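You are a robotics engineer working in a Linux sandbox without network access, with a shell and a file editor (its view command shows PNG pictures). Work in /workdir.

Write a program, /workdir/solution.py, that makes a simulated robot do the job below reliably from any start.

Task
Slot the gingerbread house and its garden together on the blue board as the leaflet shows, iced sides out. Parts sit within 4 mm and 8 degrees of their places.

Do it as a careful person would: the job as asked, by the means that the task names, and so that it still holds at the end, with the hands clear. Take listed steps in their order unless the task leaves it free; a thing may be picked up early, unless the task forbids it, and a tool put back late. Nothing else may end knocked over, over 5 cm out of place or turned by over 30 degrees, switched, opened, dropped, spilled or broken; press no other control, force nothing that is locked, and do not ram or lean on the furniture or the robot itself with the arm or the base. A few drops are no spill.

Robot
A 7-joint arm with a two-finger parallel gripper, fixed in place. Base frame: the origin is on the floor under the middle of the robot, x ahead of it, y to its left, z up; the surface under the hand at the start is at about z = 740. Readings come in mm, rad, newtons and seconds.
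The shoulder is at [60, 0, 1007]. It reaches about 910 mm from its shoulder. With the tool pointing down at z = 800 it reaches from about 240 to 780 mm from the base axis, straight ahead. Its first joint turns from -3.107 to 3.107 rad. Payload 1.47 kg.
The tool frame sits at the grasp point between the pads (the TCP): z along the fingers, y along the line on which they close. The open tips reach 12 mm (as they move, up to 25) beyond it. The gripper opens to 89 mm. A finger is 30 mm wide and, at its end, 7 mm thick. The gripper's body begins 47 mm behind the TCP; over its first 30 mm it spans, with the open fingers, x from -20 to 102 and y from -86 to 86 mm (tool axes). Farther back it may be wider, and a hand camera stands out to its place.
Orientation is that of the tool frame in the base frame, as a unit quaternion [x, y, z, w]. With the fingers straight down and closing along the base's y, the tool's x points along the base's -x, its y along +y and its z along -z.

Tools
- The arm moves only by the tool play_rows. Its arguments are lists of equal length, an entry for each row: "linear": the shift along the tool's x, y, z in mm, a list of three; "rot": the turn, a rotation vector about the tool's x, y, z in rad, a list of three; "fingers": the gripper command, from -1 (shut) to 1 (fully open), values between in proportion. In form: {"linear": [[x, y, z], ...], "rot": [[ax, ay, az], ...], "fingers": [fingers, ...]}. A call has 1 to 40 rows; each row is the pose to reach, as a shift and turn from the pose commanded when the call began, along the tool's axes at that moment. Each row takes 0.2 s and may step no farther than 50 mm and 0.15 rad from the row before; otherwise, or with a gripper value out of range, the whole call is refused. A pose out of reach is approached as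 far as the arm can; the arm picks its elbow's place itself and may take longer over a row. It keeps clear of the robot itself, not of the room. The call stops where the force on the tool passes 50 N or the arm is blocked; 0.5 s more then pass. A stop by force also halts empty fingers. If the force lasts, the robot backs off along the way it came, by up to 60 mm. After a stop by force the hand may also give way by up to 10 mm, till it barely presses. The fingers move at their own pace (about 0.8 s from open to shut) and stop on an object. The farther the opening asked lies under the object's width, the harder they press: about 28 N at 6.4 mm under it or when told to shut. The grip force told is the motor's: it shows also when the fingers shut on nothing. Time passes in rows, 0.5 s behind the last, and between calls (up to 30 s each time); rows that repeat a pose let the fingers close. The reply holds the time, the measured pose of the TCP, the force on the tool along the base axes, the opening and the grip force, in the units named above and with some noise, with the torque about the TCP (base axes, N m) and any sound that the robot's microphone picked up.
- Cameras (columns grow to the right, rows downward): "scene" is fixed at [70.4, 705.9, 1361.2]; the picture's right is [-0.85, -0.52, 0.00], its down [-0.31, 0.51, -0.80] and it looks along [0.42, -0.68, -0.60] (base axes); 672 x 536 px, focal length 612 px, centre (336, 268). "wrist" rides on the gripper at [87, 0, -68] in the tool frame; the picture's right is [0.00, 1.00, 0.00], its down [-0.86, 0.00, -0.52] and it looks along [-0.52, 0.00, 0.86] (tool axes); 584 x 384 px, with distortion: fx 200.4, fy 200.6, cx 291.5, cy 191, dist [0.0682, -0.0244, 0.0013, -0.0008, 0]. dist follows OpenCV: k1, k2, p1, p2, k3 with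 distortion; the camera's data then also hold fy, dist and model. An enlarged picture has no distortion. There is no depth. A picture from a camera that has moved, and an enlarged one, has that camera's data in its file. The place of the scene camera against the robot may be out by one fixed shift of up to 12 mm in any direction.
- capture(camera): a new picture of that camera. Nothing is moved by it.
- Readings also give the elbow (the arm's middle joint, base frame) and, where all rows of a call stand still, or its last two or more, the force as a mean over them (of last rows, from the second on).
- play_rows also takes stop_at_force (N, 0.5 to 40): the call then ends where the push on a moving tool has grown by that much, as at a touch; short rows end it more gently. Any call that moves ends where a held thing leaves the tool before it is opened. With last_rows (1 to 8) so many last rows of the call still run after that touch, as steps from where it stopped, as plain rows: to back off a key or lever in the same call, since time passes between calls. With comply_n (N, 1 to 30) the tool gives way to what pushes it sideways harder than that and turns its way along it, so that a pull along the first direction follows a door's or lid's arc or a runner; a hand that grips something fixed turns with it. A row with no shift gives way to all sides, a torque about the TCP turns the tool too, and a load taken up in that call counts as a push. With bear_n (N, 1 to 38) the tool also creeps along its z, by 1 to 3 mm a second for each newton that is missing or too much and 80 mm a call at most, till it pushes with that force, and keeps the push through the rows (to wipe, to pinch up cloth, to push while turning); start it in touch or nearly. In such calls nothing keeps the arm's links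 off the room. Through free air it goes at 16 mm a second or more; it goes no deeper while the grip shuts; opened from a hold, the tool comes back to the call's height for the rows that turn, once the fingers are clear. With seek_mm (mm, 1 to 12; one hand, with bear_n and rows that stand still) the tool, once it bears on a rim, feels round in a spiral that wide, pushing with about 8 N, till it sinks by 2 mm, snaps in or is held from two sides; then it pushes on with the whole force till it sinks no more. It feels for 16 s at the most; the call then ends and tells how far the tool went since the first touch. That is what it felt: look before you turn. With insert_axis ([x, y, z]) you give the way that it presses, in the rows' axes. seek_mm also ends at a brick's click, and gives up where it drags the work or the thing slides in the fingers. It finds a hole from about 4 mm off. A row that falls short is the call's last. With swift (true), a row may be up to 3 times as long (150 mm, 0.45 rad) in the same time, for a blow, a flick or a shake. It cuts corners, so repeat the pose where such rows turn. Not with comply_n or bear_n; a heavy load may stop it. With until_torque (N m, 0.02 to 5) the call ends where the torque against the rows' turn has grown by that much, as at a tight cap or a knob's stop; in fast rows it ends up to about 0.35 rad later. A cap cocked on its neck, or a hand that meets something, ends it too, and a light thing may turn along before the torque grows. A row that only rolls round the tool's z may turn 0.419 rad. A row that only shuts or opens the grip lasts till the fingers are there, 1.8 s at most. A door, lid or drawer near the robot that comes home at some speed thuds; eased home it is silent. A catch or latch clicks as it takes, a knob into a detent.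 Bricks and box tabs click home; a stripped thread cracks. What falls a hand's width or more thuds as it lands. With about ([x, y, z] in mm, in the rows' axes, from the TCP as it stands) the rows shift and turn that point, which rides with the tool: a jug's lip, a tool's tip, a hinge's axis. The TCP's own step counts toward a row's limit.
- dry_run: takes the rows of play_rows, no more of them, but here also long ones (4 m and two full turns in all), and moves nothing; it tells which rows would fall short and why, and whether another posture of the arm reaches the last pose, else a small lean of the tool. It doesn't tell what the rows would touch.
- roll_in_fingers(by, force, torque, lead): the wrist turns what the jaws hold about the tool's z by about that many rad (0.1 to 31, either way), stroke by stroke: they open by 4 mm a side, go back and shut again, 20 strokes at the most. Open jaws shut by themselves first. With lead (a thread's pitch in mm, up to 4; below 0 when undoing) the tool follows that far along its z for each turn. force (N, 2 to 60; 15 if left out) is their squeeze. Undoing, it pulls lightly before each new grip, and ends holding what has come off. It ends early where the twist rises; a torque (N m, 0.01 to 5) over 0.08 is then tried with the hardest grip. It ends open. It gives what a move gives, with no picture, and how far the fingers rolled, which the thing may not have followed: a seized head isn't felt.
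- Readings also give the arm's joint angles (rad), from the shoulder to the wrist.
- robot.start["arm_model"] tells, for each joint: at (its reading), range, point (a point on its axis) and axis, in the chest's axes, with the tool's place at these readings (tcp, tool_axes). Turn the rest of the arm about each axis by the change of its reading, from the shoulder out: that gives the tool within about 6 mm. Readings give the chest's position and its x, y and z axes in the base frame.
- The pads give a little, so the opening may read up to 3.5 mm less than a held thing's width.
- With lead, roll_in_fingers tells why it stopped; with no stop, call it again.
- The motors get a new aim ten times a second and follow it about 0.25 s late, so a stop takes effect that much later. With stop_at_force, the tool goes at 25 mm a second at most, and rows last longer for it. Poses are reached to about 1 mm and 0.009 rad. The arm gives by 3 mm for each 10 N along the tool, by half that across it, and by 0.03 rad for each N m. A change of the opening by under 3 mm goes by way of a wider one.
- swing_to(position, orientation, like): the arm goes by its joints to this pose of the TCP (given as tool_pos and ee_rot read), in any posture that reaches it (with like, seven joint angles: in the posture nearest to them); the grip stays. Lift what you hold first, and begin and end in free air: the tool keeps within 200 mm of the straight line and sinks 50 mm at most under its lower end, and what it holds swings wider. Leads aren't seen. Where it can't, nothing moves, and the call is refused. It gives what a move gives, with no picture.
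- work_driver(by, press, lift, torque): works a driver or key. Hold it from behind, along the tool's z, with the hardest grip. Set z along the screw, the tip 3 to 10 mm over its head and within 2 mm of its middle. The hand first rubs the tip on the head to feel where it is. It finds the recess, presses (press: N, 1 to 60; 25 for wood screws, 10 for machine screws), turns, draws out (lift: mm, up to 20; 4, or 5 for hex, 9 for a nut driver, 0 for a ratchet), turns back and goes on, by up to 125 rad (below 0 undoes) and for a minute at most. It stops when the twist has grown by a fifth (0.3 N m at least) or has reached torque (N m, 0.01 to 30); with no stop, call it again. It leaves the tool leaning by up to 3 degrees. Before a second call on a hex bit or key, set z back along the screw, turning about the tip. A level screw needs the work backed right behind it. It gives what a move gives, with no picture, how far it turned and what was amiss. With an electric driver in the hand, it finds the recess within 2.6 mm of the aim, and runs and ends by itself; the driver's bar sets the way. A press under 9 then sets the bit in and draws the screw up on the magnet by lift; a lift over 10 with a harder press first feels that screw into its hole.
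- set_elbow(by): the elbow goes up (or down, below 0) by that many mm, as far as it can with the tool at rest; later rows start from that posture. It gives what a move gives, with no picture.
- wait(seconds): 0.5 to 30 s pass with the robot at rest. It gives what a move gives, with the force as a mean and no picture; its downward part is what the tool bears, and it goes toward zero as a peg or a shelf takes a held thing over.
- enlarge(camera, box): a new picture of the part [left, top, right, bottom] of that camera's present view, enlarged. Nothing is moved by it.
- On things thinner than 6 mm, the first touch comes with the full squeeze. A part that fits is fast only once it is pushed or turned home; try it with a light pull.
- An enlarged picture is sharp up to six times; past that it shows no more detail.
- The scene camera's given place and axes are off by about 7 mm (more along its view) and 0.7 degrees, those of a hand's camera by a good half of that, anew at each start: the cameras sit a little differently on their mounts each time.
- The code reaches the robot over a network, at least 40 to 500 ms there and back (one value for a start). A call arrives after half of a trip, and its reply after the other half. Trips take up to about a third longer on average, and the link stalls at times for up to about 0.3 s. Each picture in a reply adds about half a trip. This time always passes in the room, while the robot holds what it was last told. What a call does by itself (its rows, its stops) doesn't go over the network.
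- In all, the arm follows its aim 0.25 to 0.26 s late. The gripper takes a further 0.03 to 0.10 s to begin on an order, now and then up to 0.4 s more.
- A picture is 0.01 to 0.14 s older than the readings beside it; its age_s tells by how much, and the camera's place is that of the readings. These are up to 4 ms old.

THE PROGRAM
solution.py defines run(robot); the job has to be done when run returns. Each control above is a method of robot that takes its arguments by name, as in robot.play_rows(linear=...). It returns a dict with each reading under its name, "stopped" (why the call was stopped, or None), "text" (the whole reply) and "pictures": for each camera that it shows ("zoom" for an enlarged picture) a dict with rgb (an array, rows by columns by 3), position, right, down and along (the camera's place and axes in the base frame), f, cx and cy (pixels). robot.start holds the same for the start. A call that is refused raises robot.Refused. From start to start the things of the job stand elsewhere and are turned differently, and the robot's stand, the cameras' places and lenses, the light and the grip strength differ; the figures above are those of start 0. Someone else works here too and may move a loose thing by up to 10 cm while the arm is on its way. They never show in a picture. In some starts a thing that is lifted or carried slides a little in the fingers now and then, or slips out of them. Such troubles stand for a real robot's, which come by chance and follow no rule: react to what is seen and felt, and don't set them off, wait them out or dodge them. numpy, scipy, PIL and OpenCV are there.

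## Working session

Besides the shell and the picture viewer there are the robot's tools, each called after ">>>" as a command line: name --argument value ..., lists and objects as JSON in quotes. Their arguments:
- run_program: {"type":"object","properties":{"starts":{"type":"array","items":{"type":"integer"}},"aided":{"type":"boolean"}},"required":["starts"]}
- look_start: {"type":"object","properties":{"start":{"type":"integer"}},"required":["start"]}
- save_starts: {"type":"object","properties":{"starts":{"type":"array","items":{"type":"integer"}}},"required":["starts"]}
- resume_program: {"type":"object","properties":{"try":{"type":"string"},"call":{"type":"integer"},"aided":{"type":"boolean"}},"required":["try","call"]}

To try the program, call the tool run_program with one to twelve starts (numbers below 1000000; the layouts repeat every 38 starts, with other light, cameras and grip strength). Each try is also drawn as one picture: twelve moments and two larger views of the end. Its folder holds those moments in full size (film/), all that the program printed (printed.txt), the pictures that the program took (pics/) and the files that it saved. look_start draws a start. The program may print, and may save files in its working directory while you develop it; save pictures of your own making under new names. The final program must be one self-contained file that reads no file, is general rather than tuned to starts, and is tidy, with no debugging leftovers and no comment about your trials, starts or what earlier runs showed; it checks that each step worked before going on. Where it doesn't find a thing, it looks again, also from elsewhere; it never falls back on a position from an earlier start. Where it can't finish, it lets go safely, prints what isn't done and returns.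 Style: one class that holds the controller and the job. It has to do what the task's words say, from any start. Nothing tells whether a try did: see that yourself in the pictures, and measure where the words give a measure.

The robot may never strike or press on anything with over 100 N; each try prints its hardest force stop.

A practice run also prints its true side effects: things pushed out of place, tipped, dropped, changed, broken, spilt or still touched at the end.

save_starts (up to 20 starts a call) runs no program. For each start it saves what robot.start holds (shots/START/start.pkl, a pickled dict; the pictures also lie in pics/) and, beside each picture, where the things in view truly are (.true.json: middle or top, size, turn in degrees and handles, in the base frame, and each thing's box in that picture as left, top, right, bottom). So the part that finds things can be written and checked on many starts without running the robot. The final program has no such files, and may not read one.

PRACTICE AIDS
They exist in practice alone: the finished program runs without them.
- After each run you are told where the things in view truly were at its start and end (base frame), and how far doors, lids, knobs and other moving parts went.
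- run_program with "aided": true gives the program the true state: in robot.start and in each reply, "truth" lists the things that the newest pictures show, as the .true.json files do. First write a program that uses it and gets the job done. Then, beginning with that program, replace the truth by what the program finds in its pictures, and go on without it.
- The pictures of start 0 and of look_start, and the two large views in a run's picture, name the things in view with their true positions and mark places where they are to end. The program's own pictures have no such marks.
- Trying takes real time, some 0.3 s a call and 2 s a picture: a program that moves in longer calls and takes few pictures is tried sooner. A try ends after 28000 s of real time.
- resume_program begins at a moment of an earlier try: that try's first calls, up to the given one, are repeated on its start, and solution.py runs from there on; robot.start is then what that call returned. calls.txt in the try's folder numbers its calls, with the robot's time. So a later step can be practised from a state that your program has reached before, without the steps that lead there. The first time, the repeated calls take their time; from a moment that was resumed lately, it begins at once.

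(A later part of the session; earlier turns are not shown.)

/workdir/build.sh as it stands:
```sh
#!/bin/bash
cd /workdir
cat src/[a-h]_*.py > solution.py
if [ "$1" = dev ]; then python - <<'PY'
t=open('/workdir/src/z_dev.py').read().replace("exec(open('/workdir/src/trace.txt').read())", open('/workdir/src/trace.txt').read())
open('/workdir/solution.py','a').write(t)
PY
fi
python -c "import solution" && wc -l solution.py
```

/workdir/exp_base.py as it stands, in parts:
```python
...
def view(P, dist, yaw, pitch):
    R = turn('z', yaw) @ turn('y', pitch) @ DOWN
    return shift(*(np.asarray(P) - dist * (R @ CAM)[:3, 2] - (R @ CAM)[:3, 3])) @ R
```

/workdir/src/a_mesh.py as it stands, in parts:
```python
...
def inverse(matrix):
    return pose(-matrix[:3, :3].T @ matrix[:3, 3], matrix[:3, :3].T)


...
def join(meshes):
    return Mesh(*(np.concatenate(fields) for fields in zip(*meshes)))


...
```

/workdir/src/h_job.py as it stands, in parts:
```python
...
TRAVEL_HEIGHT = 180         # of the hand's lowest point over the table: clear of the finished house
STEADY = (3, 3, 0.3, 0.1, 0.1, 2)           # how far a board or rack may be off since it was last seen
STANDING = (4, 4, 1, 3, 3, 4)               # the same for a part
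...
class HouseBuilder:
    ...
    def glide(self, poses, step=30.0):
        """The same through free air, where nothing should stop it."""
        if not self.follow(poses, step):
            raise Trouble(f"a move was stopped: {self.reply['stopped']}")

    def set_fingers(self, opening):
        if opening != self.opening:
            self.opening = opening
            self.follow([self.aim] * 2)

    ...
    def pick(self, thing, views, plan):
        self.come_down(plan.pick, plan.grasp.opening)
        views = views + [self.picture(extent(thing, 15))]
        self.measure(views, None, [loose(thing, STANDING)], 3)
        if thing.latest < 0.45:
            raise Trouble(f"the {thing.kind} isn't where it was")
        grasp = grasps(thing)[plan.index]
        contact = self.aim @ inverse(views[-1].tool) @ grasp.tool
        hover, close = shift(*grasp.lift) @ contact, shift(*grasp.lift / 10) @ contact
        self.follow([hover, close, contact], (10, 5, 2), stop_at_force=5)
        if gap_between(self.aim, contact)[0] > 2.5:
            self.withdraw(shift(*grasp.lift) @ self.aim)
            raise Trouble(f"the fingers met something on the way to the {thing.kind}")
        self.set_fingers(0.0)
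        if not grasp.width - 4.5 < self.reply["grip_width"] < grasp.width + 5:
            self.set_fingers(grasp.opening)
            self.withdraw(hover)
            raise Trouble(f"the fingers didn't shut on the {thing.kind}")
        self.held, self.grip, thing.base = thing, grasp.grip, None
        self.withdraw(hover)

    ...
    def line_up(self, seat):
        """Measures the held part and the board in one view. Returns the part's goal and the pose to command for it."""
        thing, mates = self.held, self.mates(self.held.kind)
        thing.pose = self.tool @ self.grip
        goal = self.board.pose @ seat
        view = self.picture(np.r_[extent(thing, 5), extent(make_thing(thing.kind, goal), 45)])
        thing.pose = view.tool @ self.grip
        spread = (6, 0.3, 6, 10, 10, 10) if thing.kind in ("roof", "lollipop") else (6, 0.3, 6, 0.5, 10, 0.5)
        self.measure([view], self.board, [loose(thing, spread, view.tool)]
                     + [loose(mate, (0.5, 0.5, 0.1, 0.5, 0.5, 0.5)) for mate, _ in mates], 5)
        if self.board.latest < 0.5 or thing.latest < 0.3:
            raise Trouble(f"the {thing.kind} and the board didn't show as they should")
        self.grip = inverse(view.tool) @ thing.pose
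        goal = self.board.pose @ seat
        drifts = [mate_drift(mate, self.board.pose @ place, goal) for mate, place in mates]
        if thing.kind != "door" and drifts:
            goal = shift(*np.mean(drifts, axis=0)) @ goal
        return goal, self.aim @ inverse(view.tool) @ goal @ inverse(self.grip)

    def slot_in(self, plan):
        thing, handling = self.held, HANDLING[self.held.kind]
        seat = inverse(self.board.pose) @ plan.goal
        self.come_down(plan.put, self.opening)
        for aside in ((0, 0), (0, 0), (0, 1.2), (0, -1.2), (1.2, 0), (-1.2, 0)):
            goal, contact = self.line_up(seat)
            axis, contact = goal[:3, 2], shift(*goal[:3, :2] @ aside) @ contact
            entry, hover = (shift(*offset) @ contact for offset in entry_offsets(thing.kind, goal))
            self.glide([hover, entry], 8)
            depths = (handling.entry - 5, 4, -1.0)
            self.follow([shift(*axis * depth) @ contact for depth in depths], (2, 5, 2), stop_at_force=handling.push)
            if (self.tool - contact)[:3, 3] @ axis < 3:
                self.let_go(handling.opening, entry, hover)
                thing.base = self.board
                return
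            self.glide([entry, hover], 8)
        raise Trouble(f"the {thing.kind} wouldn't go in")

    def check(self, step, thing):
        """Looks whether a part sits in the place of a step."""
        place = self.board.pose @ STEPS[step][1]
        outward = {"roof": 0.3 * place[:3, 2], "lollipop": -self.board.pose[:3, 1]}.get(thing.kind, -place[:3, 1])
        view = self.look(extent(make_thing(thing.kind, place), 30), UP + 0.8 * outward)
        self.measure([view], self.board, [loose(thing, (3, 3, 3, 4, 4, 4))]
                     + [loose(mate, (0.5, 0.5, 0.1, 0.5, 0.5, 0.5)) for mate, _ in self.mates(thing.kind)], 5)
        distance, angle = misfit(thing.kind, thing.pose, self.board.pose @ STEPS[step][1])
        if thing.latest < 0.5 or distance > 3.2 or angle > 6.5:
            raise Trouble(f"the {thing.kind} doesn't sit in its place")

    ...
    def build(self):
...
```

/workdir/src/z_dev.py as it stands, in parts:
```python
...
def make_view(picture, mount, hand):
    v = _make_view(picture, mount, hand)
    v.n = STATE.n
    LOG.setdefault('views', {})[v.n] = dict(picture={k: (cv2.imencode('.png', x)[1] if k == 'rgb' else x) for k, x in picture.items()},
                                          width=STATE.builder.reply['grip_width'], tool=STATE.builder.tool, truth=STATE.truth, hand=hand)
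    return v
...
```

```bash
cd /workdir; cat runs/012_start0/printed.txt | cut -c1-210 | head -170
```

```text
[  0     0s] get_bearings 
[  3     5s]      pic aim->read [-0.28  0.13 -0.12] aim->cam [0.27 0.42 0.09] [-0.07  0.24 -0.09] w 88.9 f 190
[  6     8s]      pic aim->read [-0.31 -0.09 -0.39] aim->cam [-0.08  0.46 -0.38] [ 0.06  0.24 -0.03] w 88.9 f 190
[  9    11s]      pic aim->read [ 0.44 -0.07  0.02] aim->cam [0.83 0.36 0.  ] [ 0.06 -0.31 -0.05] w 88.9 f 190
[  9    11s]  find board
[  9    11s]    found (array([577.36,  95.81, 762.29]), np.float64(-90.1), 0.0)
[  9    11s]  find wall rack
[  9    11s]    found (array([559.36, 336.08, 757.38]), np.float64(-93.6), 0.0)
[  9    11s]  find garden rack
[  9    11s]    found (array([ 513.48, -176.09,  757.37]), np.float64(-83.1), 0.0)
[  9    11s]  calibrate 
[ 12    18s]       pic aim->read [-0.02  0.11  0.08] aim->cam [0.1  0.69 0.73] [ 0.03 -0.08 -0.11] w 88.9 f 476
[ 15    22s]       pic aim->read [ 0.04 -0.22 -0.29] aim->cam [ 0.23 -0.19 -0.2 ] [-0.08  0.08  0.09] w 88.9 f 526
[ 18    26s]       pic aim->read [ 0.26  0.16 -0.24] aim->cam [ 0.92  0.18 -0.04] [-0.01 -0.08 -0.19] w 88.9 f 479
[ 21    29s]       pic aim->read [ 0.14 -0.37 -0.29] aim->cam [0.86 0.43 0.02] [-0.2  -0.25  0.27] w 88.9 f 470
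[ 21    29s]       fit mount moved [-3.92 -3.92  4.25] [0.05 0.24 0.  ] sup 0.00/0.00 at [-3.92 -3.92  4.25]
[ 21    29s]       fit board moved [-2.03  6.3  -9.43] [ 0.14  0.05 -0.06] sup 0.91/0.88 at [583.67  97.83 752.85]
[ 21    29s]       fit wall rack moved [-5.35  4.97 -5.41] [ 0.03 -0.02  0.29] sup 0.87/0.91 at [564.66 341.11 751.98]
[ 21    29s]       fit garden rack moved [ 0.69  5.16 -6.26] [ 0.02 -0.01  0.04] sup 0.94/0.60 at [ 518.69 -176.15  751.11]
[ 21    29s]  find roof
[ 21    29s]    found (array([ 517.9 , -362.13,  742.93]), np.float64(125.7), 0.0)
[ 21    29s]  find roof
[ 21    29s]    found (array([320.05, 260.14, 742.71]), np.float64(-143.4), 0.0)
[ 21    29s]  find lollipop
[ 21    29s]    found (array([393.45, -16.43, 751.54]), np.float64(-145.8), np.float64(1.0))
[ 21    29s]  find lollipop
[ 21    29s]    found (array([379.25,  72.2 , 752.71]), np.float64(49.9), np.float64(0.95))
[ 21    29s] do_step 0
[ 21    29s]  inspect wall
[ 24    37s]       pic aim->read [0.22 0.08 0.48] aim->cam [0.94 0.33 0.75] [-0.04 -0.19  0.29] w 88.9 f 621
[ 24    37s]       fit wall rack moved [-0.29  1.44 -0.48] [ 0.    0.02 -0.1 ] sup 0.89/0.89 at [566.11 341.32 750.38]
[ 24    37s]       fit wall moved [ 0.15  1.03 -0.58] [ 0.2  -0.11 -0.17] sup 0.92/0.92 at [475.83 346.17 750.22]
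[ 24    37s]  plan_step wall
[ 24    37s]    plan (np.float64(0.0), 'lean', np.float64(0.0), np.float64(0.0))
[ 24    37s]  pick wall
[ 26    42s]       follow {} True err [0.26 0.02 0.03] F [0.2, -0.2, -0.1] T [0.01, -0.01, 0.0] w 20.3 0.1
[ 29    45s]       pic aim->read [-0.34 -0.68 -0.32] aim->cam [-0.04 -0.26 -0.33] [-0.04  0.08  0.13] w 20.3 f 359
[ 29    45s]       fit wall moved [-0.01 -0.16  0.18] [ 0.16 -0.06 -0.06] sup 0.91/0.90 at [475.67 346.19 750.4 ]
[ 30    49s]       follow {'stop_at_force': 5} True err [0.56 0.09 0.36] F [0.0, -0.5, 0.1] T [-0.02, -0.01, -0.02] w 20.3 0.1
[ 31    50s]       follow {} True err [ 0.16 -0.01 -0.14] F [-0.3, -0.3, -0.1] T [0.04, 0.02, 0.02] w 6.8 28.0
[ 32    53s]  slot_in 
[ 34    57s]   line_up 
[ 36    58s]        pic aim->read [ 0.47 -0.2   0.53] aim->cam [0.54 0.35 0.64] [-0.12 -0.01 -0.22] w 6.8 f 190
[ 36    58s]        fit board moved [ 0.41 -0.5   0.02] [0.02 0.09 0.03] sup 0.96/0.96 at [583.17  97.43 752.88]
[ 36    58s]        fit wall moved [ 1.41  0.5  -1.05] [ 0.22 -0.19  0.13] sup 0.98/0.98 at [604.91 167.47 778.56]
[ 38    62s]       follow {'stop_at_force': 10} True err [ 0.41 -0.06  0.67] F [-0.6, -2.3, -1.3] T [-0.07, 0.02, 0.02] w 6.8 28.4
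[ 38    62s]   let_go 21
[ 39    63s]        follow {} True err [-0.19  0.64  0.47] F [0.6, 1.1, -0.2] T [0.02, -0.01, 0.03] w 20.9 0.1
[ 40    66s]  check 0 wall
[ 41    68s]       follow {} True err [ 0.29 -0.99 -0.05] F [0.6, -0.3, 0.5] T [0.01, -0.02, -0.01] w 88.8 0.0
[ 44    71s]       pic aim->read [-0.29  0.23 -0.05] aim->cam [0.22 0.15 0.04] [ 0.07 -0.08 -0.03] w 88.8 f 599
[ 44    71s]       fit board moved [-0.29  0.32 -0.3 ] [-0.01  0.06  0.02] sup 0.84/0.84 at [583.5   97.72 752.58]
[ 44    71s]       fit wall moved [-0.82 -0.36 -0.71] [ 0.06 -0.15  0.03] sup 0.99/0.99 at [605.88 167.37 751.43]
[ 44    71s]    misfit [1.53 0.37]
[ 44    71s] do_step 1
[ 44    71s]  inspect wall
[ 47    75s]       pic aim->read [-0.2   0.1  -0.35] aim->cam [0.56 0.43 0.14] [ 0.14 -0.14 -0.06] w 88.8 f 615
[ 47    75s]       fit wall rack moved [ 0.13  0.31 -0.22] [-0.   -0.   -0.14] sup 0.87/0.87 at [566.42 341.17 750.16]
[ 47    75s]       fit wall moved [ 0.68 -0.39 -0.02] [ 0.22 -0.1  -0.06] sup 0.93/0.93 at [532.74 342.65 750.33]
[ 47    75s]  plan_step wall
[ 47    75s]    plan (np.float64(2.7), 'lean', np.float64(0.0), np.float64(0.0))
[ 47    75s]  pick wall
[ 49    81s]       follow {} True err [-0.25  0.07  0.16] F [0.1, 0.3, 0.1] T [-0.02, -0.03, 0.01] w 20.7 0.1
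[ 52    84s]       pic aim->read [ 1.65 -0.03  1.07] aim->cam [1.77 0.11 1.08] [ 0.04 -0.11 -0.15] w 20.7 f 379
[ 52    84s]       fit wall moved [ 0.   -0.27  0.27] [ 0.13 -0.09 -0.14] sup 0.87/0.81 at [532.47 342.66 750.6 ]
[ 53    88s]       follow {'stop_at_force': 5} True err [-0.17  0.74 -0.81] F [-0.2, 0.1, 1.0] T [-0.04, 0.03, -0.02] w 20.7 0.0
[ 54    89s]       follow {} True err [-0.07  0.64 -0.71] F [0.9, -0.1, -0.2] T [0.0, -0.01, -0.04] w 6.8 27.8
[ 55    92s]  slot_in 
[ 57    97s]   line_up 
[ 59    98s]        pic aim->read [-0.12 -0.22  2.4 ] aim->cam [0.32 0.15 2.69] [ 0.16 -0.12  0.2 ] w 6.8 f 190
[ 59    98s]        fit board moved [ 0.03 -0.04  0.48] [-0.06 -0.13 -0.03] sup 0.90/0.90 at [583.45  97.69 753.06]
[ 59    98s]        fit wall moved [0.88 0.26 1.3 ] [ 0.28  0.29 -0.15] sup 1.00/1.00 at [606.77  87.79 782.59]
[ 61   102s]       follow {'stop_at_force': 10} True err [0.52 0.33 2.71] F [-2.4, -2.7, 6.0] T [-0.12, 0.16, -0.03] w 6.8 27.7
[ 61   102s]   let_go 21
[ 62   104s]        follow {} True err [0.32 0.43 2.71] F [-0.3, -1.0, 0.6] T [-0.01, 0.04, 0.0] w 20.5 0.1
[ 63   106s]  check 1 wall
[ 64   107s]       follow {} True err [-0.64 -0.84  0.64] F [-0.6, 0.4, -0.7] T [-0.02, 0.02, -0.03] w 88.7 0.1
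[ 67   114s]       pic aim->read [-0.28  0.32 -0.27] aim->cam [ 0.14  0.88 -0.23] [ 0.11  0.   -0.05] w 88.7 f 599
[ 67   114s]       fit board moved [ 0.24  0.28 -0.17] [ 0.05 -0.08 -0.08] sup 0.93/0.93 at [583.74  97.45 752.88]
[ 67   114s]       fit wall moved [ 0.64  0.64 -1.11] [-0.51 -0.43 -0.09] sup 0.95/0.95 at [605.72  88.5  750.98]
[ 67   114s]    misfit [2.41 0.47]
[ 67   114s] do_step 2
[ 67   114s]  inspect gable
[ 70   121s]       pic aim->read [-0.16  0.28  0.2 ] aim->cam [0.38 0.41 0.45] [ 0.14 -0.25  0.13] w 88.7 f 500
[ 70   121s]       fit wall rack moved [-0.02 -0.86 -0.15] [-0.02  0.    0.07] sup 0.92/0.92 at [565.56 341.24 750.01]
[ 70   121s]       fit gable moved [ 0.63 -1.44 -0.09] [-0.   -0.1  -0.02] sup 0.93/0.93 at [592.39 338.9  750.09]
[ 70   121s]  plan_step gable
[ 70   121s]    plan (np.float64(0.0), 'lean', np.float64(0.0), np.float64(0.0))
[ 70   121s]  pick gable
[ 72   126s]       follow {} True err [ 0.57 -0.2  -0.57] F [-0.6, 0.1, 0.2] T [0.0, -0.01, -0.02] w 21.2 0.1
[ 75   129s]       pic aim->read [-1.03  0.3  -0.69] aim->cam [-0.5   0.4  -0.62] [ 0.11 -0.01  0.09] w 21.2 f 328
[ 75   129s]       fit gable moved [-0.   -0.31  0.21] [0.06 0.04 0.14] sup 0.93/0.92 at [592.08 338.93 750.29]
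[ 76   133s]       follow {'stop_at_force': 5} True err [ 0.24 -0.15  0.29] F [-0.4, -0.2, 0.2] T [-0.04, 0.03, 0.03] w 21.2 0.0
[ 77   134s]       follow {} True err [ 0.04 -0.05  0.09] F [0.0, -0.5, -0.2] T [0.01, 0.02, 0.01] w 6.7 27.6
[ 78   137s]  slot_in 
[ 80   141s]   line_up 
[ 82   142s]        pic aim->read [-1.64  1.58 -0.54] aim->cam [-1.11  1.73 -0.09] [ 0.09 -0.    0.03] w 6.7 f 190
[ 82   142s]        fit board moved [-0.37  0.03  0.18] [ 0.01 -0.    0.03] sup 0.92/0.92 at [583.77  97.82 753.06]
[ 82   142s]        fit gable moved [-0.25  0.4  -1.34] [ 0.18  0.4  -0.21] sup 0.98/0.98 at [564.8  129.5  833.41]
[ 82   142s]        fit wall moved [-0.05 -0.14 -0.  ] [ 0.21 -0.11 -0.01] sup 1.00/1.00 at [606.3  167.19 751.48]
[ 82   142s]        fit wall moved [-0.05 -0.6   0.01] [ 0.57 -0.01 -0.16] sup 1.00/1.00 at [605.66  87.9  751.  ]
[ 84   149s]       follow {'stop_at_force': 10} True err [-0.36 -0.04  0.15] F [0.5, -0.7, -0.8] T [0.0, 0.05, -0.02] w 6.7 28.1
[ 84   149s]   let_go 21
[ 85   150s]        follow {} True err [-0.36 -0.04  0.15] F [0.6, -0.6, -0.3] T [0.0, 0.02, -0.04] w 21.4 0.1
[ 86   153s]  check 2 gable
[ 87   155s]       follow {} True err [-0.44 -0.85 -0.  ] F [0.2, 0.5, 0.1] T [-0.01, -0.03, 0.02] w 88.8 0.0
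[ 90   158s]       pic aim->read [ 0.3   0.01 -0.33] aim->cam [ 0.84  0.04 -0.04] [ 0.22 -0.11 -0.11] w 88.8 f 510
[ 90   158s]       fit board moved [ 0.64 -0.08 -0.08] [-0.13 -0.03  0.  ] sup 0.91/0.91 at [583.69  97.18 752.98]
[ 90   158s]       fit gable moved [-0.71  0.64 -0.74] [-0.41 -0.13  0.15] sup 0.98/0.98 at [568.12 126.85 751.53]
[ 90   158s]       fit wall moved [-0.19 -0.25  0.01] [-0.33 -0.26  0.51] sup 1.00/1.00 at [606.48 167.44 751.49]
[ 90   158s]       fit wall moved [-0.04 -0.46  0.  ] [-0.1   0.12 -0.01] sup 0.83/0.83 at [605.62  87.44 751.  ]
[ 90   158s]    misfit [2.76 0.11]
[ 90   158s] do_step 3
[ 90   158s]  inspect gable
[ 93   162s]       pic aim->read [ 0.37 -1.16  0.03] aim->cam [ 1.09 -1.12 -0.02] [-0.19 -0.01  0.15] w 88.8 f 500
[ 93   162s]       fit wall rack moved [-0.4   0.56  0.07] [ 0.   -0.01 -0.1 ] sup 0.97/0.97 at [566.14 341.6  750.08]
[ 93   162s]       fit gable moved [ 0.44  0.59 -0.92] [-0.18 -0.1  -0.03] sup 0.99/0.99 at [653.96 335.34 749.1 ]
[ 93   162s]  plan_step gable
[ 93   162s]    plan (np.float64(0.0), 'lean', np.float64(0.0), np.float64(0.0))
[ 93   162s]  pick gable
[ 95   168s]       follow {} True err [-0.3   0.22 -0.17] F [-0.1, -1.0, -0.7] T [-0.02, -0.02, -0.02] w 20.9 0.1
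[ 98   171s]       pic aim->read [-1.2  -0.28  1.5 ] aim->cam [-0.79  0.05  1.37] [-0.1  -0.1   0.06] w 20.9 f 331
[ 98   171s]       fit gable moved [-0.02  0.06  0.66] [0.74 0.08 0.27] sup 0.98/0.96 at [654.02 335.36 749.77]
[ 99   175s]       follow {'stop_at_force': 5} True err [-0.27  0.9  -0.59] F [0.3, -0.1, 0.7] T [-0.01, 0.04, -0.02] w 20.9 0.1
[100   176s]       follow {} True err [-0.27  1.   -0.49] F [-0.8, 0.0, -0.5] T [-0.02, 0.02, -0.01] w 7.0 28.2
[101   179s]  slot_in 
[103   185s]   line_up 
[105   186s]        pic aim->read [0.46 0.5  0.12] aim->cam [0.93 1.08 0.2 ] [-0.1  -0.11 -0.05] w 7.0 f 190
[105   186s]        fit board moved [0.01 0.27 0.01] [ 0.04 -0.06 -0.1 ] sup 0.90/0.90 at [583.96  97.17 752.99]
[105   186s]        fit gable moved [-0.65  0.44  2.5 ] [0.22 0.85 0.01] sup 0.85/0.85 at [646.1  127.64 837.68]
[105   186s]        fit wall moved [ 0.24  0.   -0.01] [-0.01  0.19  0.05] sup 1.00/1.00 at [606.24 167.43 751.48]
[105   186s]        fit wall moved [ 0.11  0.29 -0.  ] [-0.27  0.1  -0.1 ] sup 1.00/1.00 at [605.73  87.73 751.  ]
[107   192s]       follow {'stop_at_force': 10} True err [0.1  0.53 0.9 ] F [0.3, 0.8, 2.4] T [-0.11, 0.07, -0.05] w 7.0 27.8
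[107   192s]   let_go 21
[108   193s]        follow {} True err [ 0.2   0.33 -0.  ] F [0.7, -0.6, -0.2] T [0.03, 0.0, 0.02] w 20.3 0.0
[109   196s]  check 3 gable
[110   198s]       follow {} True err [ 0.68 -0.91  0.51] F [-0.1, 0.1, -0.8] T [-0.02, 0.0, -0.01] w 89.0 0.1
[113   201s]       pic aim->read [ 0.04 -0.1  -0.23] aim->cam [ 0.51  0.42 -0.17] [0.11 0.05 0.08] w 89.0 f 466
[113   201s]       fit board moved [-0.52 -0.76 -0.41] [0.07 0.1  0.25] sup 0.91/0.91 at [583.2   97.69 752.58]
[113   201s]       fit gable moved [ 1.58 -0.93 -1.93] [-0.09 -0.41  0.21] sup 0.88/0.88 at [646.93 127.9  750.77]
[113   201s]       fit wall moved [-0.14 -0.27 -0.  ] [ 0.24 -0.05 -0.01] sup 1.00/1.00 at [606.38 167.71 751.48]
[113   201s]       fit wall moved [-0.03 -0.22 -0.  ] [ 0.13 -0.15  0.41] sup 0.95/0.95 at [605.7  87.5 751. ]
[113   201s]    misfit [2.45 0.32]
[113   201s] do_step 4
[113   201s]  inspect door
[116   205s]       pic aim->read [-0.36  0.3  -0.13] aim->cam [ 0.05  0.82 -0.06] [ 0.04 -0.08  0.03] w 89.0 f 700
[116   205s]       fit garden rack moved [-0.39  0.28  0.39] [-0.08 -0.01 -0.19] sup 0.92/0.92 at [ 518.91 -175.73  751.24]
[116   205s]       fit door moved [-0.64  0.94 -1.15] [0.3  0.21 3.42] sup 1.00/1.00 at [ 423.81 -133.65  749.66]
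[116   205s]  plan_step door
[116   205s]    plan (np.float64(4.6), 'lean', np.float64(24.0), np.float64(24.0))
[116   205s]  pick door
[118   209s]       follow {} True err [-0.28  0.08  0.07] F [0.2, 0.2, 0.4] T [-0.02, 0.04, -0.01] w 38.2 0.0
[121   212s]       pic aim->read [ 1.02 -0.62  1.23] aim->cam [ 1.57 -0.33  1.57] [ 0.06 -0.07 -0.1 ] w 38.2 f 642
[121   212s]       fit door moved [ 0.09  1.45 -0.14] [ 0.97 -0.2  -1.08] sup 0.97/0.98 at [ 425.25 -133.48  749.53]
[122   216s]       follow {'stop_at_force': 5} True err [-0.16 -0.68  0.9 ] F [0.4, -0.3, 0.2] T [0.0, 0.02, -0.02] w 38.2 0.0
[123   218s]       TEXT heard: crash
[123   218s]       follow {} True err [-0.16 -0.68  1.  ] F [0.1, 0.0, 0.5] T [-0.02, 0.0, 0.01] w 0.1 22.2
[124   219s]       follow {} True err [-0.16 -0.68  1.  ] F [-0.1, 0.8, -0.2] T [0.03, 0.01, 0.02] w 37.8 0.0
[125   222s]   !! pick Trouble("the fingers didn't shut on the door")
[125   222s]  !! do_step Trouble("the fingers didn't shut on the door")
Stopped: the fingers didn't shut on the door
[125   222s] cpu 14.714994199000001
Traceback (most recent call last):
  File "solution.py", line 1453, in run
    pickle.dump(LOG, open('log.pkl', 'wb'))
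    ~~~~~~~~~~~^^^^^^^^^^^^^^^^^^^^^^^^^^^^
```

View /workdir/runs/012_start0/film.png

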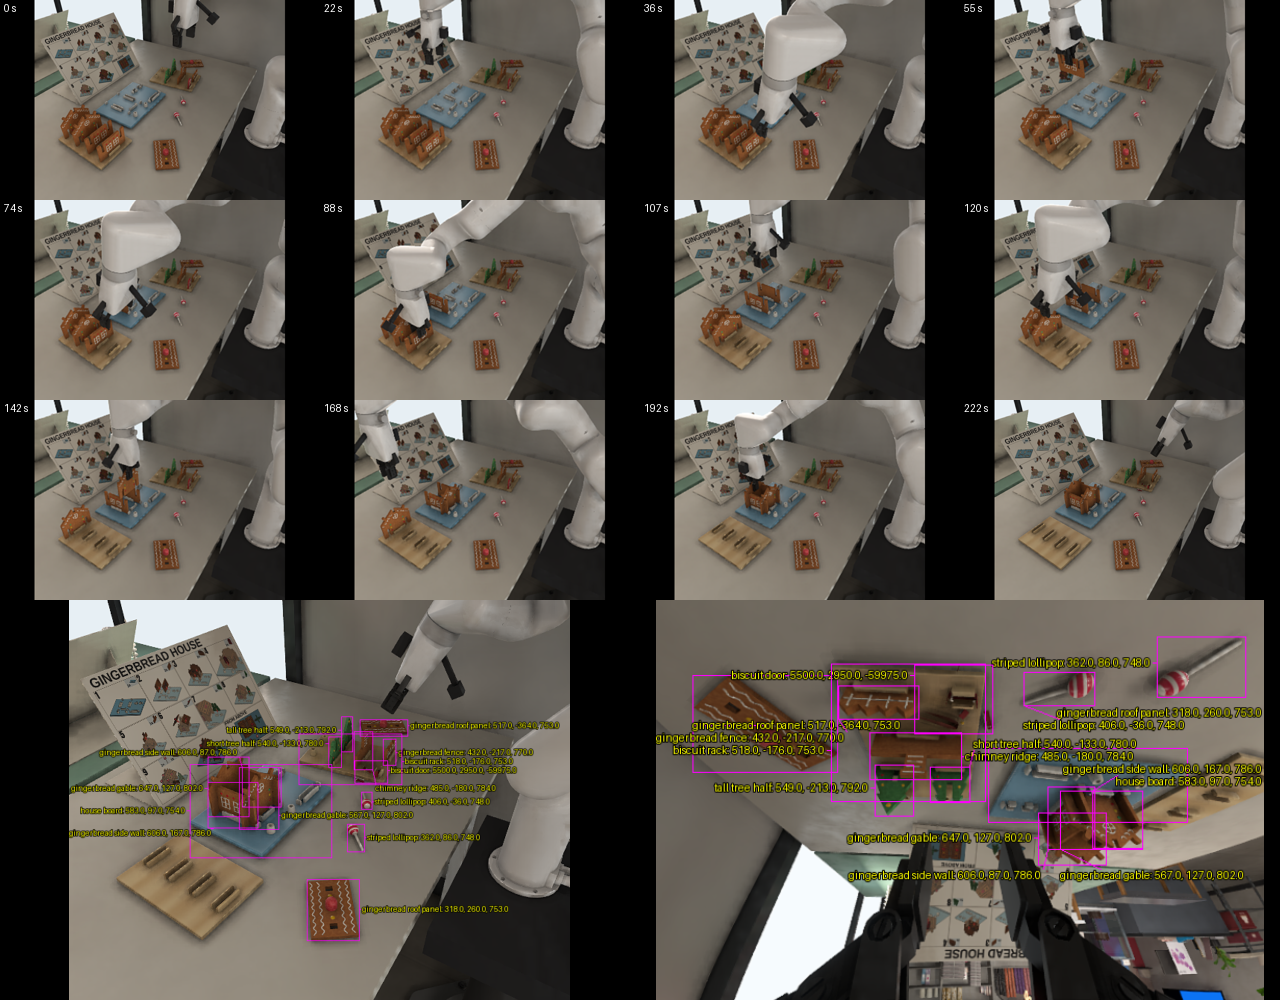

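```bash
cd /workdir; cat > solution.py <<'EOF'
def run(robot):
    print(list(robot.start))
    def f(w):
        r = robot.play_rows(linear=[[0,0,0]]*2, rot=[[0,0,0]]*2, fingers=[2*w/89-1]*2)
        print(w, r['grip_width'], r['gripper_force'], r['ft_force'], r['stopped'], 'crash' in r['text'], r['time'])
        return r
    for w in (29.5, 29, 28.5, 28, 27.5, 27, 26.5, 26, 25.5, 25, 24.5, 24, 23, 20):
        r = f(w)
        if 'crash' in r['text']:
            print(r['text']); break
        f(38)
EOF
tail -5 runs/012_start0/calls.txt | cut -c1-200; ls runs/012_start0
```

```text
121 212.2 s enlarge
122 216.2 s play_rows
123 217.9 s play_rows
124 219.3 s play_rows
125 222.1 s play_rows
calls.txt
film
film.png
log.pkl
pics
printed.txt
solution.py
```

>>> resume_program --try "012_start0" --call 122 --aided true

```text
start 0: the program ran to its end; ended at 249 s after 23 calls; force stops 0; side effects: gh door broken; picture: runs/013_start0/film.png
truly, at the start (base frame, mm): house board middle [583.0, 97.0, 754.0], turned -90.0 degrees; gingerbread side wall middle [475.0, 346.0, 784.0], turned -93.0 degrees; gingerbread gable middle [591.0, 339.0, 800.0], turned -93.0 degrees; gingerbread roof panel middle [318.0, 260.0, 753.0], turned -144.0 degrees; striped lollipop middle [362.0, 86.0, 748.0], turned 49.0 degrees; gingerbread side wall middle [531.0, 343.0, 784.0], turned -93.0 degrees; gingerbread gable middle [652.0, 335.0, 800.0], turned -93.0 degrees; gingerbread roof panel middle [517.0, -364.0, 753.0], turned 126.0 degrees; striped lollipop middle [406.0, -36.0, 748.0], turned -145.0 degrees; chimney ridge middle [485.0, -180.0, 784.0], turned -83.0 degrees; biscuit door middle [422.0, -134.0, 775.0], turned -83.0 degrees; gingerbread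 fence middle [432.0, -217.0, 770.0], turned -83.0 degrees; short tree half middle [540.0, -133.0, 780.0], turned -83.0 degrees; tall tree half middle [549.0, -213.0, 792.0], turned -83.0 degrees; biscuit rack middle [518.0, -176.0, 753.0], turned -83.0 degrees
truly, at the end (base frame, mm): house board middle [583.0, 97.0, 754.0], turned -90.0 degrees; gingerbread side wall middle [606.0, 167.0, 786.0], turned -180.0 degrees; gingerbread gable middle [567.0, 127.0, 802.0], turned -90.0 degrees; gingerbread roof panel middle [318.0, 260.0, 753.0], turned -144.0 degrees; striped lollipop middle [362.0, 86.0, 748.0], turned 49.0 degrees; gingerbread side wall middle [606.0, 87.0, 786.0], turned 0.0 degrees; gingerbread gable middle [647.0, 127.0, 802.0], turned 90.0 degrees; gingerbread roof panel middle [517.0, -364.0, 753.0], turned 126.0 degrees; striped lollipop middle [406.0, -36.0, 748.0], turned -145.0 degrees; chimney ridge middle [485.0, -180.0, 784.0], turned -83.0 degrees; biscuit door middle [5500.0, 2950.0, -59975.0], turned -83.0 degrees; gingerbread fence middle [432.0, -217.0, 770.0], turned -83.0 degrees; short tree half middle [540.0, -133.0, 780.0], turned -83.0 degrees; tall tree half middle [549.0, -213.0, 792.0], turned -83.0 degrees; biscuit rack middle [518.0, -176.0, 753.0], turned -83.0 degrees
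['stopped', 'text', 'time', 'tool_pos', 'ee_rot', 'ft_force', 'torque', 'grip_width', 'gripper_force', 'joint angles', 'elbow', "joints allow a turn about the tool's z of", 'chest position', 'chest axes', 'truth', 'pictures', 'arm_model']
29.5 30.1 0.8 [0.4, 0.4, 0.4] None False 217.5
38 38.1 0.1 [0.1, 0.6, -0.8] None False 218.7
29 30.0 3.5 [-0.3, -0.3, -0.3] None False 220.7
38 37.8 0.0 [-0.1, -0.4, -0.2] None False 221.9
28.5 29.7 6.0 [-0.5, 1.2, 0.2] None False 223.9
38 37.7 0.0 [-0.4, -0.5, -0.4] None False 225.2
28 30.2 5.5 [-0.1, 0.1, 0.5] None False 226.4
38 37.7 0.0 [-0.1, 0.7, -0.1] None False 227.7
27.5 29.7 8.1 [0.6, 0.0, -0.9] None False 229.0
38 37.7 0.1 [-0.1, -0.7, -0.4] None False 230.2
27 30.0 10.5 [-0.3, -0.9, -0.3] None False 231.5
38 38.4 0.0 [-0.3, 0.0, 0.1] None False 232.8
26.5 29.9 10.5 [-1.1, -0.5, 1.3] None False 234.2
38 38.4 0.1 [-0.2, -0.2, -0.8] None False 235.5
26 30.1 13.2 [-0.3, 0.9, -0.1] None False 236.8
38 38.5 0.0 [-0.2, 0.6, -0.1] None False 238.0
25.5 30.0 15.9 [0.0, 0.2, 0.2] None False 239.3
38 37.9 0.0 [0.3, 0.0, -0.8] None False 240.6
25 29.8 16.4 [0.0, -0.3, 0.1] None False 242.3
38 37.7 0.0 [0.0, 0.2, 0.1] None False 243.6
24.5 30.3 17.0 [0.2, -0.9, 0.4] None False 245.6
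38 38.1 0.1 [0.0, -0.2, -0.7] None False 246.9
24 24.4 0.1 [-0.1, 0.0, 0.4] stopped in row 2: the held thing left the tool; the commanded pose is now the measured one True 248.7
time: 248.7
tool_pos: [401.6, -137.3, 784.2]
ee_rot: [-0.078, 0.973, 0.017, 0.218]
ft_force: [-0.1, 0.0, 0.4]
mean force: [-0.07, 0.03, 0.16]
torque: [-0.01, -0.01, -0.03]
grip_width: 24.4
gripper_force: 0.1
joint angles: [0.206, -0.003, -0.515, 2.728, 1.478, 0.192, 1.236]
elbow: [110.9, -17.8, 1297.4]
joints allow a turn about the tool's z of: [1.745, -4.189]
chest position: [-0.0, -0.1, 1007.0]
chest axes: [[1.0, 0.0, 0.0], [0.0, 1.0, 0.0], [0.0, 0.0, 1.0]]
heard: crash
stopped in row 2: the held thing left the tool; the commanded pose is now the measured one
```

```bash
cd /workdir; cat > solution.py <<'EOF'
import numpy as np
np.set_printoptions(precision=1, suppress=True)
def run(robot):
    aim = np.array(robot.start['tool_pos']); M = np.diag([-1, 1, -1.])
    st = dict(aim=aim)
    def go(d, n, tag, hold=0, **k):
        d = np.array(d, float)
        rows = [(M @ d * (i + 1) / n).tolist() for i in range(n)]
        rows += [rows[-1]] * hold
        r = robot.play_rows(linear=rows, rot=[[0,0,0]]*len(rows), fingers=[1]*len(rows), **k)
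        st['aim'] = st['aim'] + d
        e = np.array(r['tool_pos']) - st['aim']
        return e
    def series(tag, moves):
        es = np.array([go(*m[:2], tag, *m[2:3], **(m[3] if len(m) > 3 else {})) for m in moves])
        print(tag, 'rms', np.sqrt((es**2).mean(axis=0)).round(2), ' '.join(str(e) for e in es))
    go((60, 0, -30), 3, '')
    series('100/4', [((0,0,s*100),4) for s in (-1,1)*4])
    series('100/4 hold3', [((0,0,s*100),4,3) for s in (-1,1)*4])
    series('100/20', [((0,0,s*100),20) for s in (-1,1)*3])
    series('30/1', [((0,0,s*30),1) for s in (-1,1)*4])
    series('30/15', [((0,0,s*30),15) for s in (-1,1)*4])
    series('10/2', [((0,0,s*10),2) for s in (-1,1)*4])
    series('3/1', [((0,0,-3),1) for s in (-1,1)*4])
    series('0/1', [((0,0,0),1) for s in (-1,1)*3])
    series('1x', [((1,0,0),1) for s in (-1,1)*4])
    series('.3y', [((0,.3,0),1) for s in (-1,1)*4])
    series('30/6 stop', [((0,0,s*30),6,0,dict(stop_at_force=10)) for s in (-1,1)*4])
    # closed loop
    for k in range(6):
        e = go((0,0,(-1)**k*80), 3, ''); out=[e]; want = st['aim'].copy()
        for j in range(3):
            go(-e, 1, ''); 
            r = robot.wait(seconds=0.5); e = np.array(r['tool_pos']) - want; out.append(e)
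        print('loop', *out)
EOF
```

```text
(no output)
```

>>> run_program --starts '[0]' --aided true

```text
start 0: the program ran to its end; ended at 187 s after 127 calls; force stops 0; side effects: none; picture: runs/014_start0/film.png
truly, at the start (base frame, mm): house board middle [583.0, 97.0, 754.0], turned -90.0 degrees; gingerbread side wall middle [475.0, 346.0, 784.0], turned -93.0 degrees; gingerbread gable middle [591.0, 339.0, 800.0], turned -93.0 degrees; gingerbread roof panel middle [318.0, 260.0, 753.0], turned -144.0 degrees; striped lollipop middle [362.0, 86.0, 748.0], turned 49.0 degrees; gingerbread side wall middle [531.0, 343.0, 784.0], turned -93.0 degrees; gingerbread gable middle [652.0, 335.0, 800.0], turned -93.0 degrees; gingerbread roof panel middle [517.0, -364.0, 753.0], turned 126.0 degrees; striped lollipop middle [406.0, -36.0, 748.0], turned -145.0 degrees; chimney ridge middle [485.0, -180.0, 784.0], turned -83.0 degrees; biscuit door middle [422.0, -134.0, 775.0], turned -83.0 degrees; gingerbread fence middle [432.0, -217.0, 770.0], turned -83.0 degrees; short tree half middle [540.0, -133.0, 780.0], turned -83.0 degrees; tall tree half middle [549.0, -213.0, 792.0], turned -83.0 degrees; biscuit rack middle [518.0, -176.0, 753.0], turned -83.0 degrees
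truly, at the end (base frame, mm): house board middle [583.0, 97.0, 754.0], turned -90.0 degrees; gingerbread side wall middle [475.0, 346.0, 784.0], turned -93.0 degrees; gingerbread gable middle [591.0, 339.0, 800.0], turned -93.0 degrees; gingerbread roof panel middle [318.0, 260.0, 753.0], turned -144.0 degrees; striped lollipop middle [362.0, 86.0, 748.0], turned 49.0 degrees; gingerbread side wall middle [531.0, 343.0, 784.0], turned -93.0 degrees; gingerbread gable middle [652.0, 335.0, 800.0], turned -93.0 degrees; gingerbread roof panel middle [517.0, -364.0, 753.0], turned 126.0 degrees; striped lollipop middle [406.0, -36.0, 748.0], turned -145.0 degrees; chimney ridge middle [485.0, -180.0, 784.0], turned -83.0 degrees; biscuit door middle [422.0, -134.0, 775.0], turned -83.0 degrees; gingerbread fence middle [432.0, -217.0, 770.0], turned -83.0 degrees; short tree half middle [540.0, -133.0, 780.0], turned -83.0 degrees; tall tree half middle [549.0, -213.0, 792.0], turned -83.0 degrees; biscuit rack middle [518.0, -176.0, 753.0], turned -83.0 degrees; biscuit rack middle [564.0, 341.0, 751.0], turned -93.0 degrees
100/4 rms [0.8 0.8 1.4] [0.  0.3 0.3] [-0.7 -1.   2.7] [ 0.  -1.4  0.9] [-1.8  0.   1.9] [ 0.   0.3 -1.2] [-0.7 -1.3  1. ] [-1.1 -0.6  0.9] [-0.3 -0.8  1.3]
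100/4 hold3 rms [0.5 1.  0.8] [0.2 0.4 0.3] [-0.2 -1.2 -1.2] [-0.2 -0.3 -0.2] [0.5 0.6 0.4] [-0.2  0.4 -1.2] [-1.2  1.5 -1.4] [-0.5  1.5  0. ] [ 0.4  1.  -0.7]
100/20 rms [0.3 0.6 0.4] [-0.3 -0.4 -0.3] [-0.2  0.2 -0.3] [-0.5 -1.1 -0.3] [0.  0.8 0.4] [ 0.1 -0.3 -0.7] [-0.1 -0.1 -0.4]
30/1 rms [1.  0.9 0.7] [-0.5  0.2 -0.8] [-0.4 -1.1 -1.2] [ 0.3 -0.3  0.1] [-0.9 -1.2 -0.2] [-2.1  0.1 -0.9] [-1.5  0.6 -0.2] [-0.8  0.4 -0.9] [-0.2 -1.6  0.1]
30/15 rms [0.4 0.4 0.5] [-0.8 -0.2  0.1] [-0.4  0.3  0.5] [ 0.2 -0.7  0.6] [-0.4  0.   0.3] [0.2 0.2 0.2] [ 0.1 -0.3  0.9] [0.  0.5 0.3] [-0.4  0.6  0.4]
10/2 rms [0.5 0.7 0.4] [-0.2 -0.5  0.1] [-0.2 -0.4  0.3] [-0.1  1.3 -0.6] [-0.5  0.3 -0.5] [-0.5  0.3 -0.3] [-0.8  0.6 -0.1] [ 0.  -0.2 -0.2] [-0.9  0.9  0.5]
3/1 rms [0.4 0.5 0.5] [-0.2 -0.1  0.2] [-0.4 -0.1  0. ] [ 0.   0.  -0.2] [-0.1  0.2  0.1] [-0.1  0.4 -0.6] [ 0.5  0.9 -0.8] [ 0.5  0.7 -0.8] [ 0.7  0.7 -0.3]
0/1 rms [0.6 0.7 0.4] [ 0.6  0.7 -0.4] [ 0.6  0.7 -0.4] [ 0.6  0.7 -0.4] [ 0.6  0.7 -0.4] [ 0.6  0.7 -0.4] [ 0.6  0.7 -0.4]
1x rms [0.7 0.3 0.3] [ 0.2 -0.2 -0.5] [ 1.  -0.3 -0.3] [-0.1 -0.3 -0.3] [-0.4  0.5 -0.3] [-1.5  0.4 -0.3] [-0.2 -0.3 -0.4] [-0.2  0.4 -0.3] [ 0.1 -0.2 -0.3]
.3y rms [0.6 0.3 0.3] [ 0.1 -0.5 -0.3] [-0.5  0.2 -0.3] [-0.5 -0.2 -0.3] [-0.5 -0.5 -0.3] [-1.   0.1 -0.3] [-1.  -0.3 -0.3] [-0.2  0.1 -0.1] [-0.2 -0.2 -0.1]
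30/6 stop rms [0.5 0.5 0.5] [ 0.9 -0.   0.4] [-0.4  0.7 -0.3] [-0.7 -0.3 -0.3] [ 0.  -0.2  0.2] [-0.3 -0.1  0. ] [0.2 0.7 0.8] [-0.3  0.3  0.3] [ 0.  -0.7 -0.7]
loop [-0.5  0.7 -1.1] [ 0.  -0.5  0.2] [ 0.  -0.5  0.2] [ 0.  -0.5  0.2]
loop [-0.2  0.3  0.3] [-0.3  0.2  0.5] [ 0.2 -0.7 -0.5] [-0.3  0.1 -0.6]
loop [1.1 1.2 1.3] [-0.2 -0.5 -0.5] [-0.2 -0.5 -0.5] [-0.7  0.3 -0.3]
loop [ 0.1  0.6 -0.7] [-0.1 -1.  -0.5] [ 0.2 -0.   0.5] [ 0.1  0.1 -0.3]
loop [-1.1 -0.6 -0.4] [-0.  -0.3 -0.6] [-0.  -0.2  0.3] [0.2 1.  0.6]
loop [-0.8  1.1  0.4] [ 0.5 -0.6  0. ] [-0.2 -0.1 -0.2] [-0.2 -0.1 -0.2]
```

```bash
cd /workdir; python - <<'EOF'
import re
p='src/h_job.py'; s=open(p).read()
s=s.replace("contact = self.aim @ inverse(views[-1].tool) @ grasp.tool","contact = self.tool @ inverse(views[-1].tool) @ grasp.tool")
s=s.replace("return goal, self.aim @ inverse(view.tool) @ goal","return goal, self.tool @ inverse(view.tool) @ goal")
s=s.replace("self.set_fingers(0.0)","self.set_fingers(grasp.width - SQUEEZE)")
s=s.replace("if not grasp.width - 4.5 < self.reply[\"grip_width\"] < grasp.width + 5:","if self.reply[\"gripper_force\"] < 3 or self.reply[\"grip_width\"] > grasp.width + 3:")
s=s.replace("STEADY = (","SQUEEZE = 3.2               # how far the fingers are told to shut past a part's width: biscuit is brittle\nSTEADY = (")
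s=s.replace("distance > 3.2 or","distance > 3.9 or")
s=s.replace("self.glide([hover, entry], 8)","self.glide([hover, entry], (8, 3))")
open(p,'w').write(s)
p='src/z_dev.py'; s=open(p).read()
s=s.replace("hand=hand)","hand=tuple(hand))")
open(p,'w').write(s)
EOF
./build.sh dev
```

```text
1454 solution.py
```

>>> run_program --starts '[0]' --aided true

```text
start 0: the program ran to its end; ended at 294 s after 159 calls; force stops 0; side effects: none; picture: runs/015_start0/film.png
truly, at the start (base frame, mm): house board middle [583.0, 97.0, 754.0], turned -90.0 degrees; gingerbread side wall middle [475.0, 346.0, 784.0], turned -93.0 degrees; gingerbread gable middle [591.0, 339.0, 800.0], turned -93.0 degrees; gingerbread roof panel middle [318.0, 260.0, 753.0], turned -144.0 degrees; striped lollipop middle [362.0, 86.0, 748.0], turned 49.0 degrees; gingerbread side wall middle [531.0, 343.0, 784.0], turned -93.0 degrees; gingerbread gable middle [652.0, 335.0, 800.0], turned -93.0 degrees; gingerbread roof panel middle [517.0, -364.0, 753.0], turned 126.0 degrees; striped lollipop middle [406.0, -36.0, 748.0], turned -145.0 degrees; chimney ridge middle [485.0, -180.0, 784.0], turned -83.0 degrees; biscuit door middle [422.0, -134.0, 775.0], turned -83.0 degrees; gingerbread fence middle [432.0, -217.0, 770.0], turned -83.0 degrees; short tree half middle [540.0, -133.0, 780.0], turned -83.0 degrees; tall tree half middle [549.0, -213.0, 792.0], turned -83.0 degrees; biscuit rack middle [518.0, -176.0, 753.0], turned -83.0 degrees
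truly, at the end (base frame, mm): house board middle [583.0, 97.0, 754.0], turned -90.0 degrees; gingerbread side wall middle [606.0, 167.0, 786.0], turned 180.0 degrees; gingerbread gable middle [566.0, 128.0, 802.0], turned -90.0 degrees; gingerbread roof panel middle [318.0, 260.0, 753.0], turned -144.0 degrees; striped lollipop middle [362.0, 86.0, 748.0], turned 49.0 degrees; gingerbread side wall middle [606.0, 87.0, 786.0], turned 0.0 degrees; gingerbread gable middle [646.0, 127.0, 802.0], turned 90.0 degrees; gingerbread roof panel middle [517.0, -364.0, 753.0], turned 126.0 degrees; striped lollipop middle [406.0, -36.0, 748.0], turned -145.0 degrees; chimney ridge middle [607.0, 128.0, 866.0], turned 0.0 degrees; biscuit door middle [558.0, 127.0, 777.0], turned -93.0 degrees; gingerbread fence middle [432.0, -217.0, 770.0], turned -83.0 degrees; short tree half middle [540.0, -133.0, 780.0], turned -83.0 degrees; tall tree half middle [549.0, -213.0, 792.0], turned -83.0 degrees; leaflet middle [854.0, 12.0, 873.0], turned -92.0 degrees; biscuit rack middle [518.0, -176.0, 753.0], turned -83.0 degrees
[139   252s]    plan (np.float64(0.6), 'lean', np.float64(0.0), np.float64(2.0))
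[139   252s]  pick ridge
[141   260s]       follow {} True err [ 0.1  -0.03  0.68] F [0.0, -0.2, -0.5] T [0.0, -0.02, 0.0] w 20.8 0.1
[144   263s]       pic aim->read [-0.2  -0.13 -1.08] aim->cam [ 0.25 -0.06 -1.08] [-0.09  0.02  0.12] w 20.8 f 347
[144   263s]       fit ridge moved [ 0.1   0.13 -0.01] [ 0.18 -0.22 -0.31] sup 0.76/0.58 at [ 486.15 -179.9   749.56]
[145   267s]       follow {'stop_at_force': 5} True err [-0.59  0.61  0.03] F [0.2, 0.4, -0.7] T [-0.01, 0.03, -0.02] w 20.8 0.0
[146   268s]       follow {} True err [-0.49  0.71  0.13] F [0.1, -0.8, 0.8] T [-0.02, 0.0, -0.01] w 6.8 24.1
[147   271s]  slot_in 
[149   276s]   line_up 
[151   277s]        pic aim->read [-0.84 -0.03  0.57] aim->cam [-0.61  0.14  0.68] [-0.04 -0.    0.01] w 6.8 f 190
[151   277s]        fit board moved [-0.29 -0.77  1.06] [ 0.   -0.07  0.11] sup 0.90/0.90 at [582.75  97.64 753.59]
[151   277s]        fit ridge moved [-0.87 -0.01  0.75] [-0.03  1.94 -0.05] sup 0.74/0.74 at [604.15 127.34 867.96]
[151   277s]        fit gable moved [-0.12 -0.28  0.  ] [ 0.25 -0.06 -0.05] sup 0.89/0.89 at [566.65 128.23 751.06]
[151   277s]        fit gable moved [ 0.06 -0.32 -0.  ] [ 0.29 -0.13 -0.09] sup 0.98/0.98 at [646.51 127.34 750.77]
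[153   282s]       follow {'stop_at_force': 10} True err [0.42 0.55 2.64] F [-0.9, -0.3, 2.9] T [-0.04, 0.17, -0.02] w 6.8 24.1
[153   282s]   let_go 21
[154   283s]        follow {} True err [0.52 0.65 0.5 ] F [0.3, 1.0, 0.5] T [0.0, -0.02, 0.01] w 21.1 0.2
[155   285s]  check 5 ridge
[156   287s]       follow {} True err [ 1.21 -0.26 -1.2 ] F [0.1, -0.7, 0.3] T [0.03, 0.0, 0.0] w 88.2 0.1
[159   294s]       pic aim->read [ 0.25 -0.45 -0.04] aim->cam [ 0.68 -0.12 -0.06] [-0.04  0.02 -0.06] w 88.2 f 516
[159   294s]       fit board moved [-4.27 -3.82  0.09] [-0.02  0.01  0.9 ] sup 0.52/0.52 at [578.91 101.94 753.68]
[159   294s]       fit ridge moved [ 1.1   1.81 -3.96] [-1.17 -0.52 -0.04] sup 0.93/0.93 at [607.55 130.2  829.57]
[159   294s]       fit gable moved [ 0.14 -0.89 -0.01] [ 1.36  0.09 -0.36] sup 0.73/0.73 at [565.75 128.1  751.07]
[159   294s]       fit gable moved [0.27 0.07 0.  ] [-0.39  0.4  -0.43] sup 0.89/0.89 at [646.44 127.6  750.77]
[159   294s]   !! check Trouble("the ridge doesn't sit in its place")
[159   294s]  !! do_step Trouble("the ridge doesn't sit in its place")
Stopped: the ridge doesn't sit in its place
[159   294s] cpu 15.835336795000002
```

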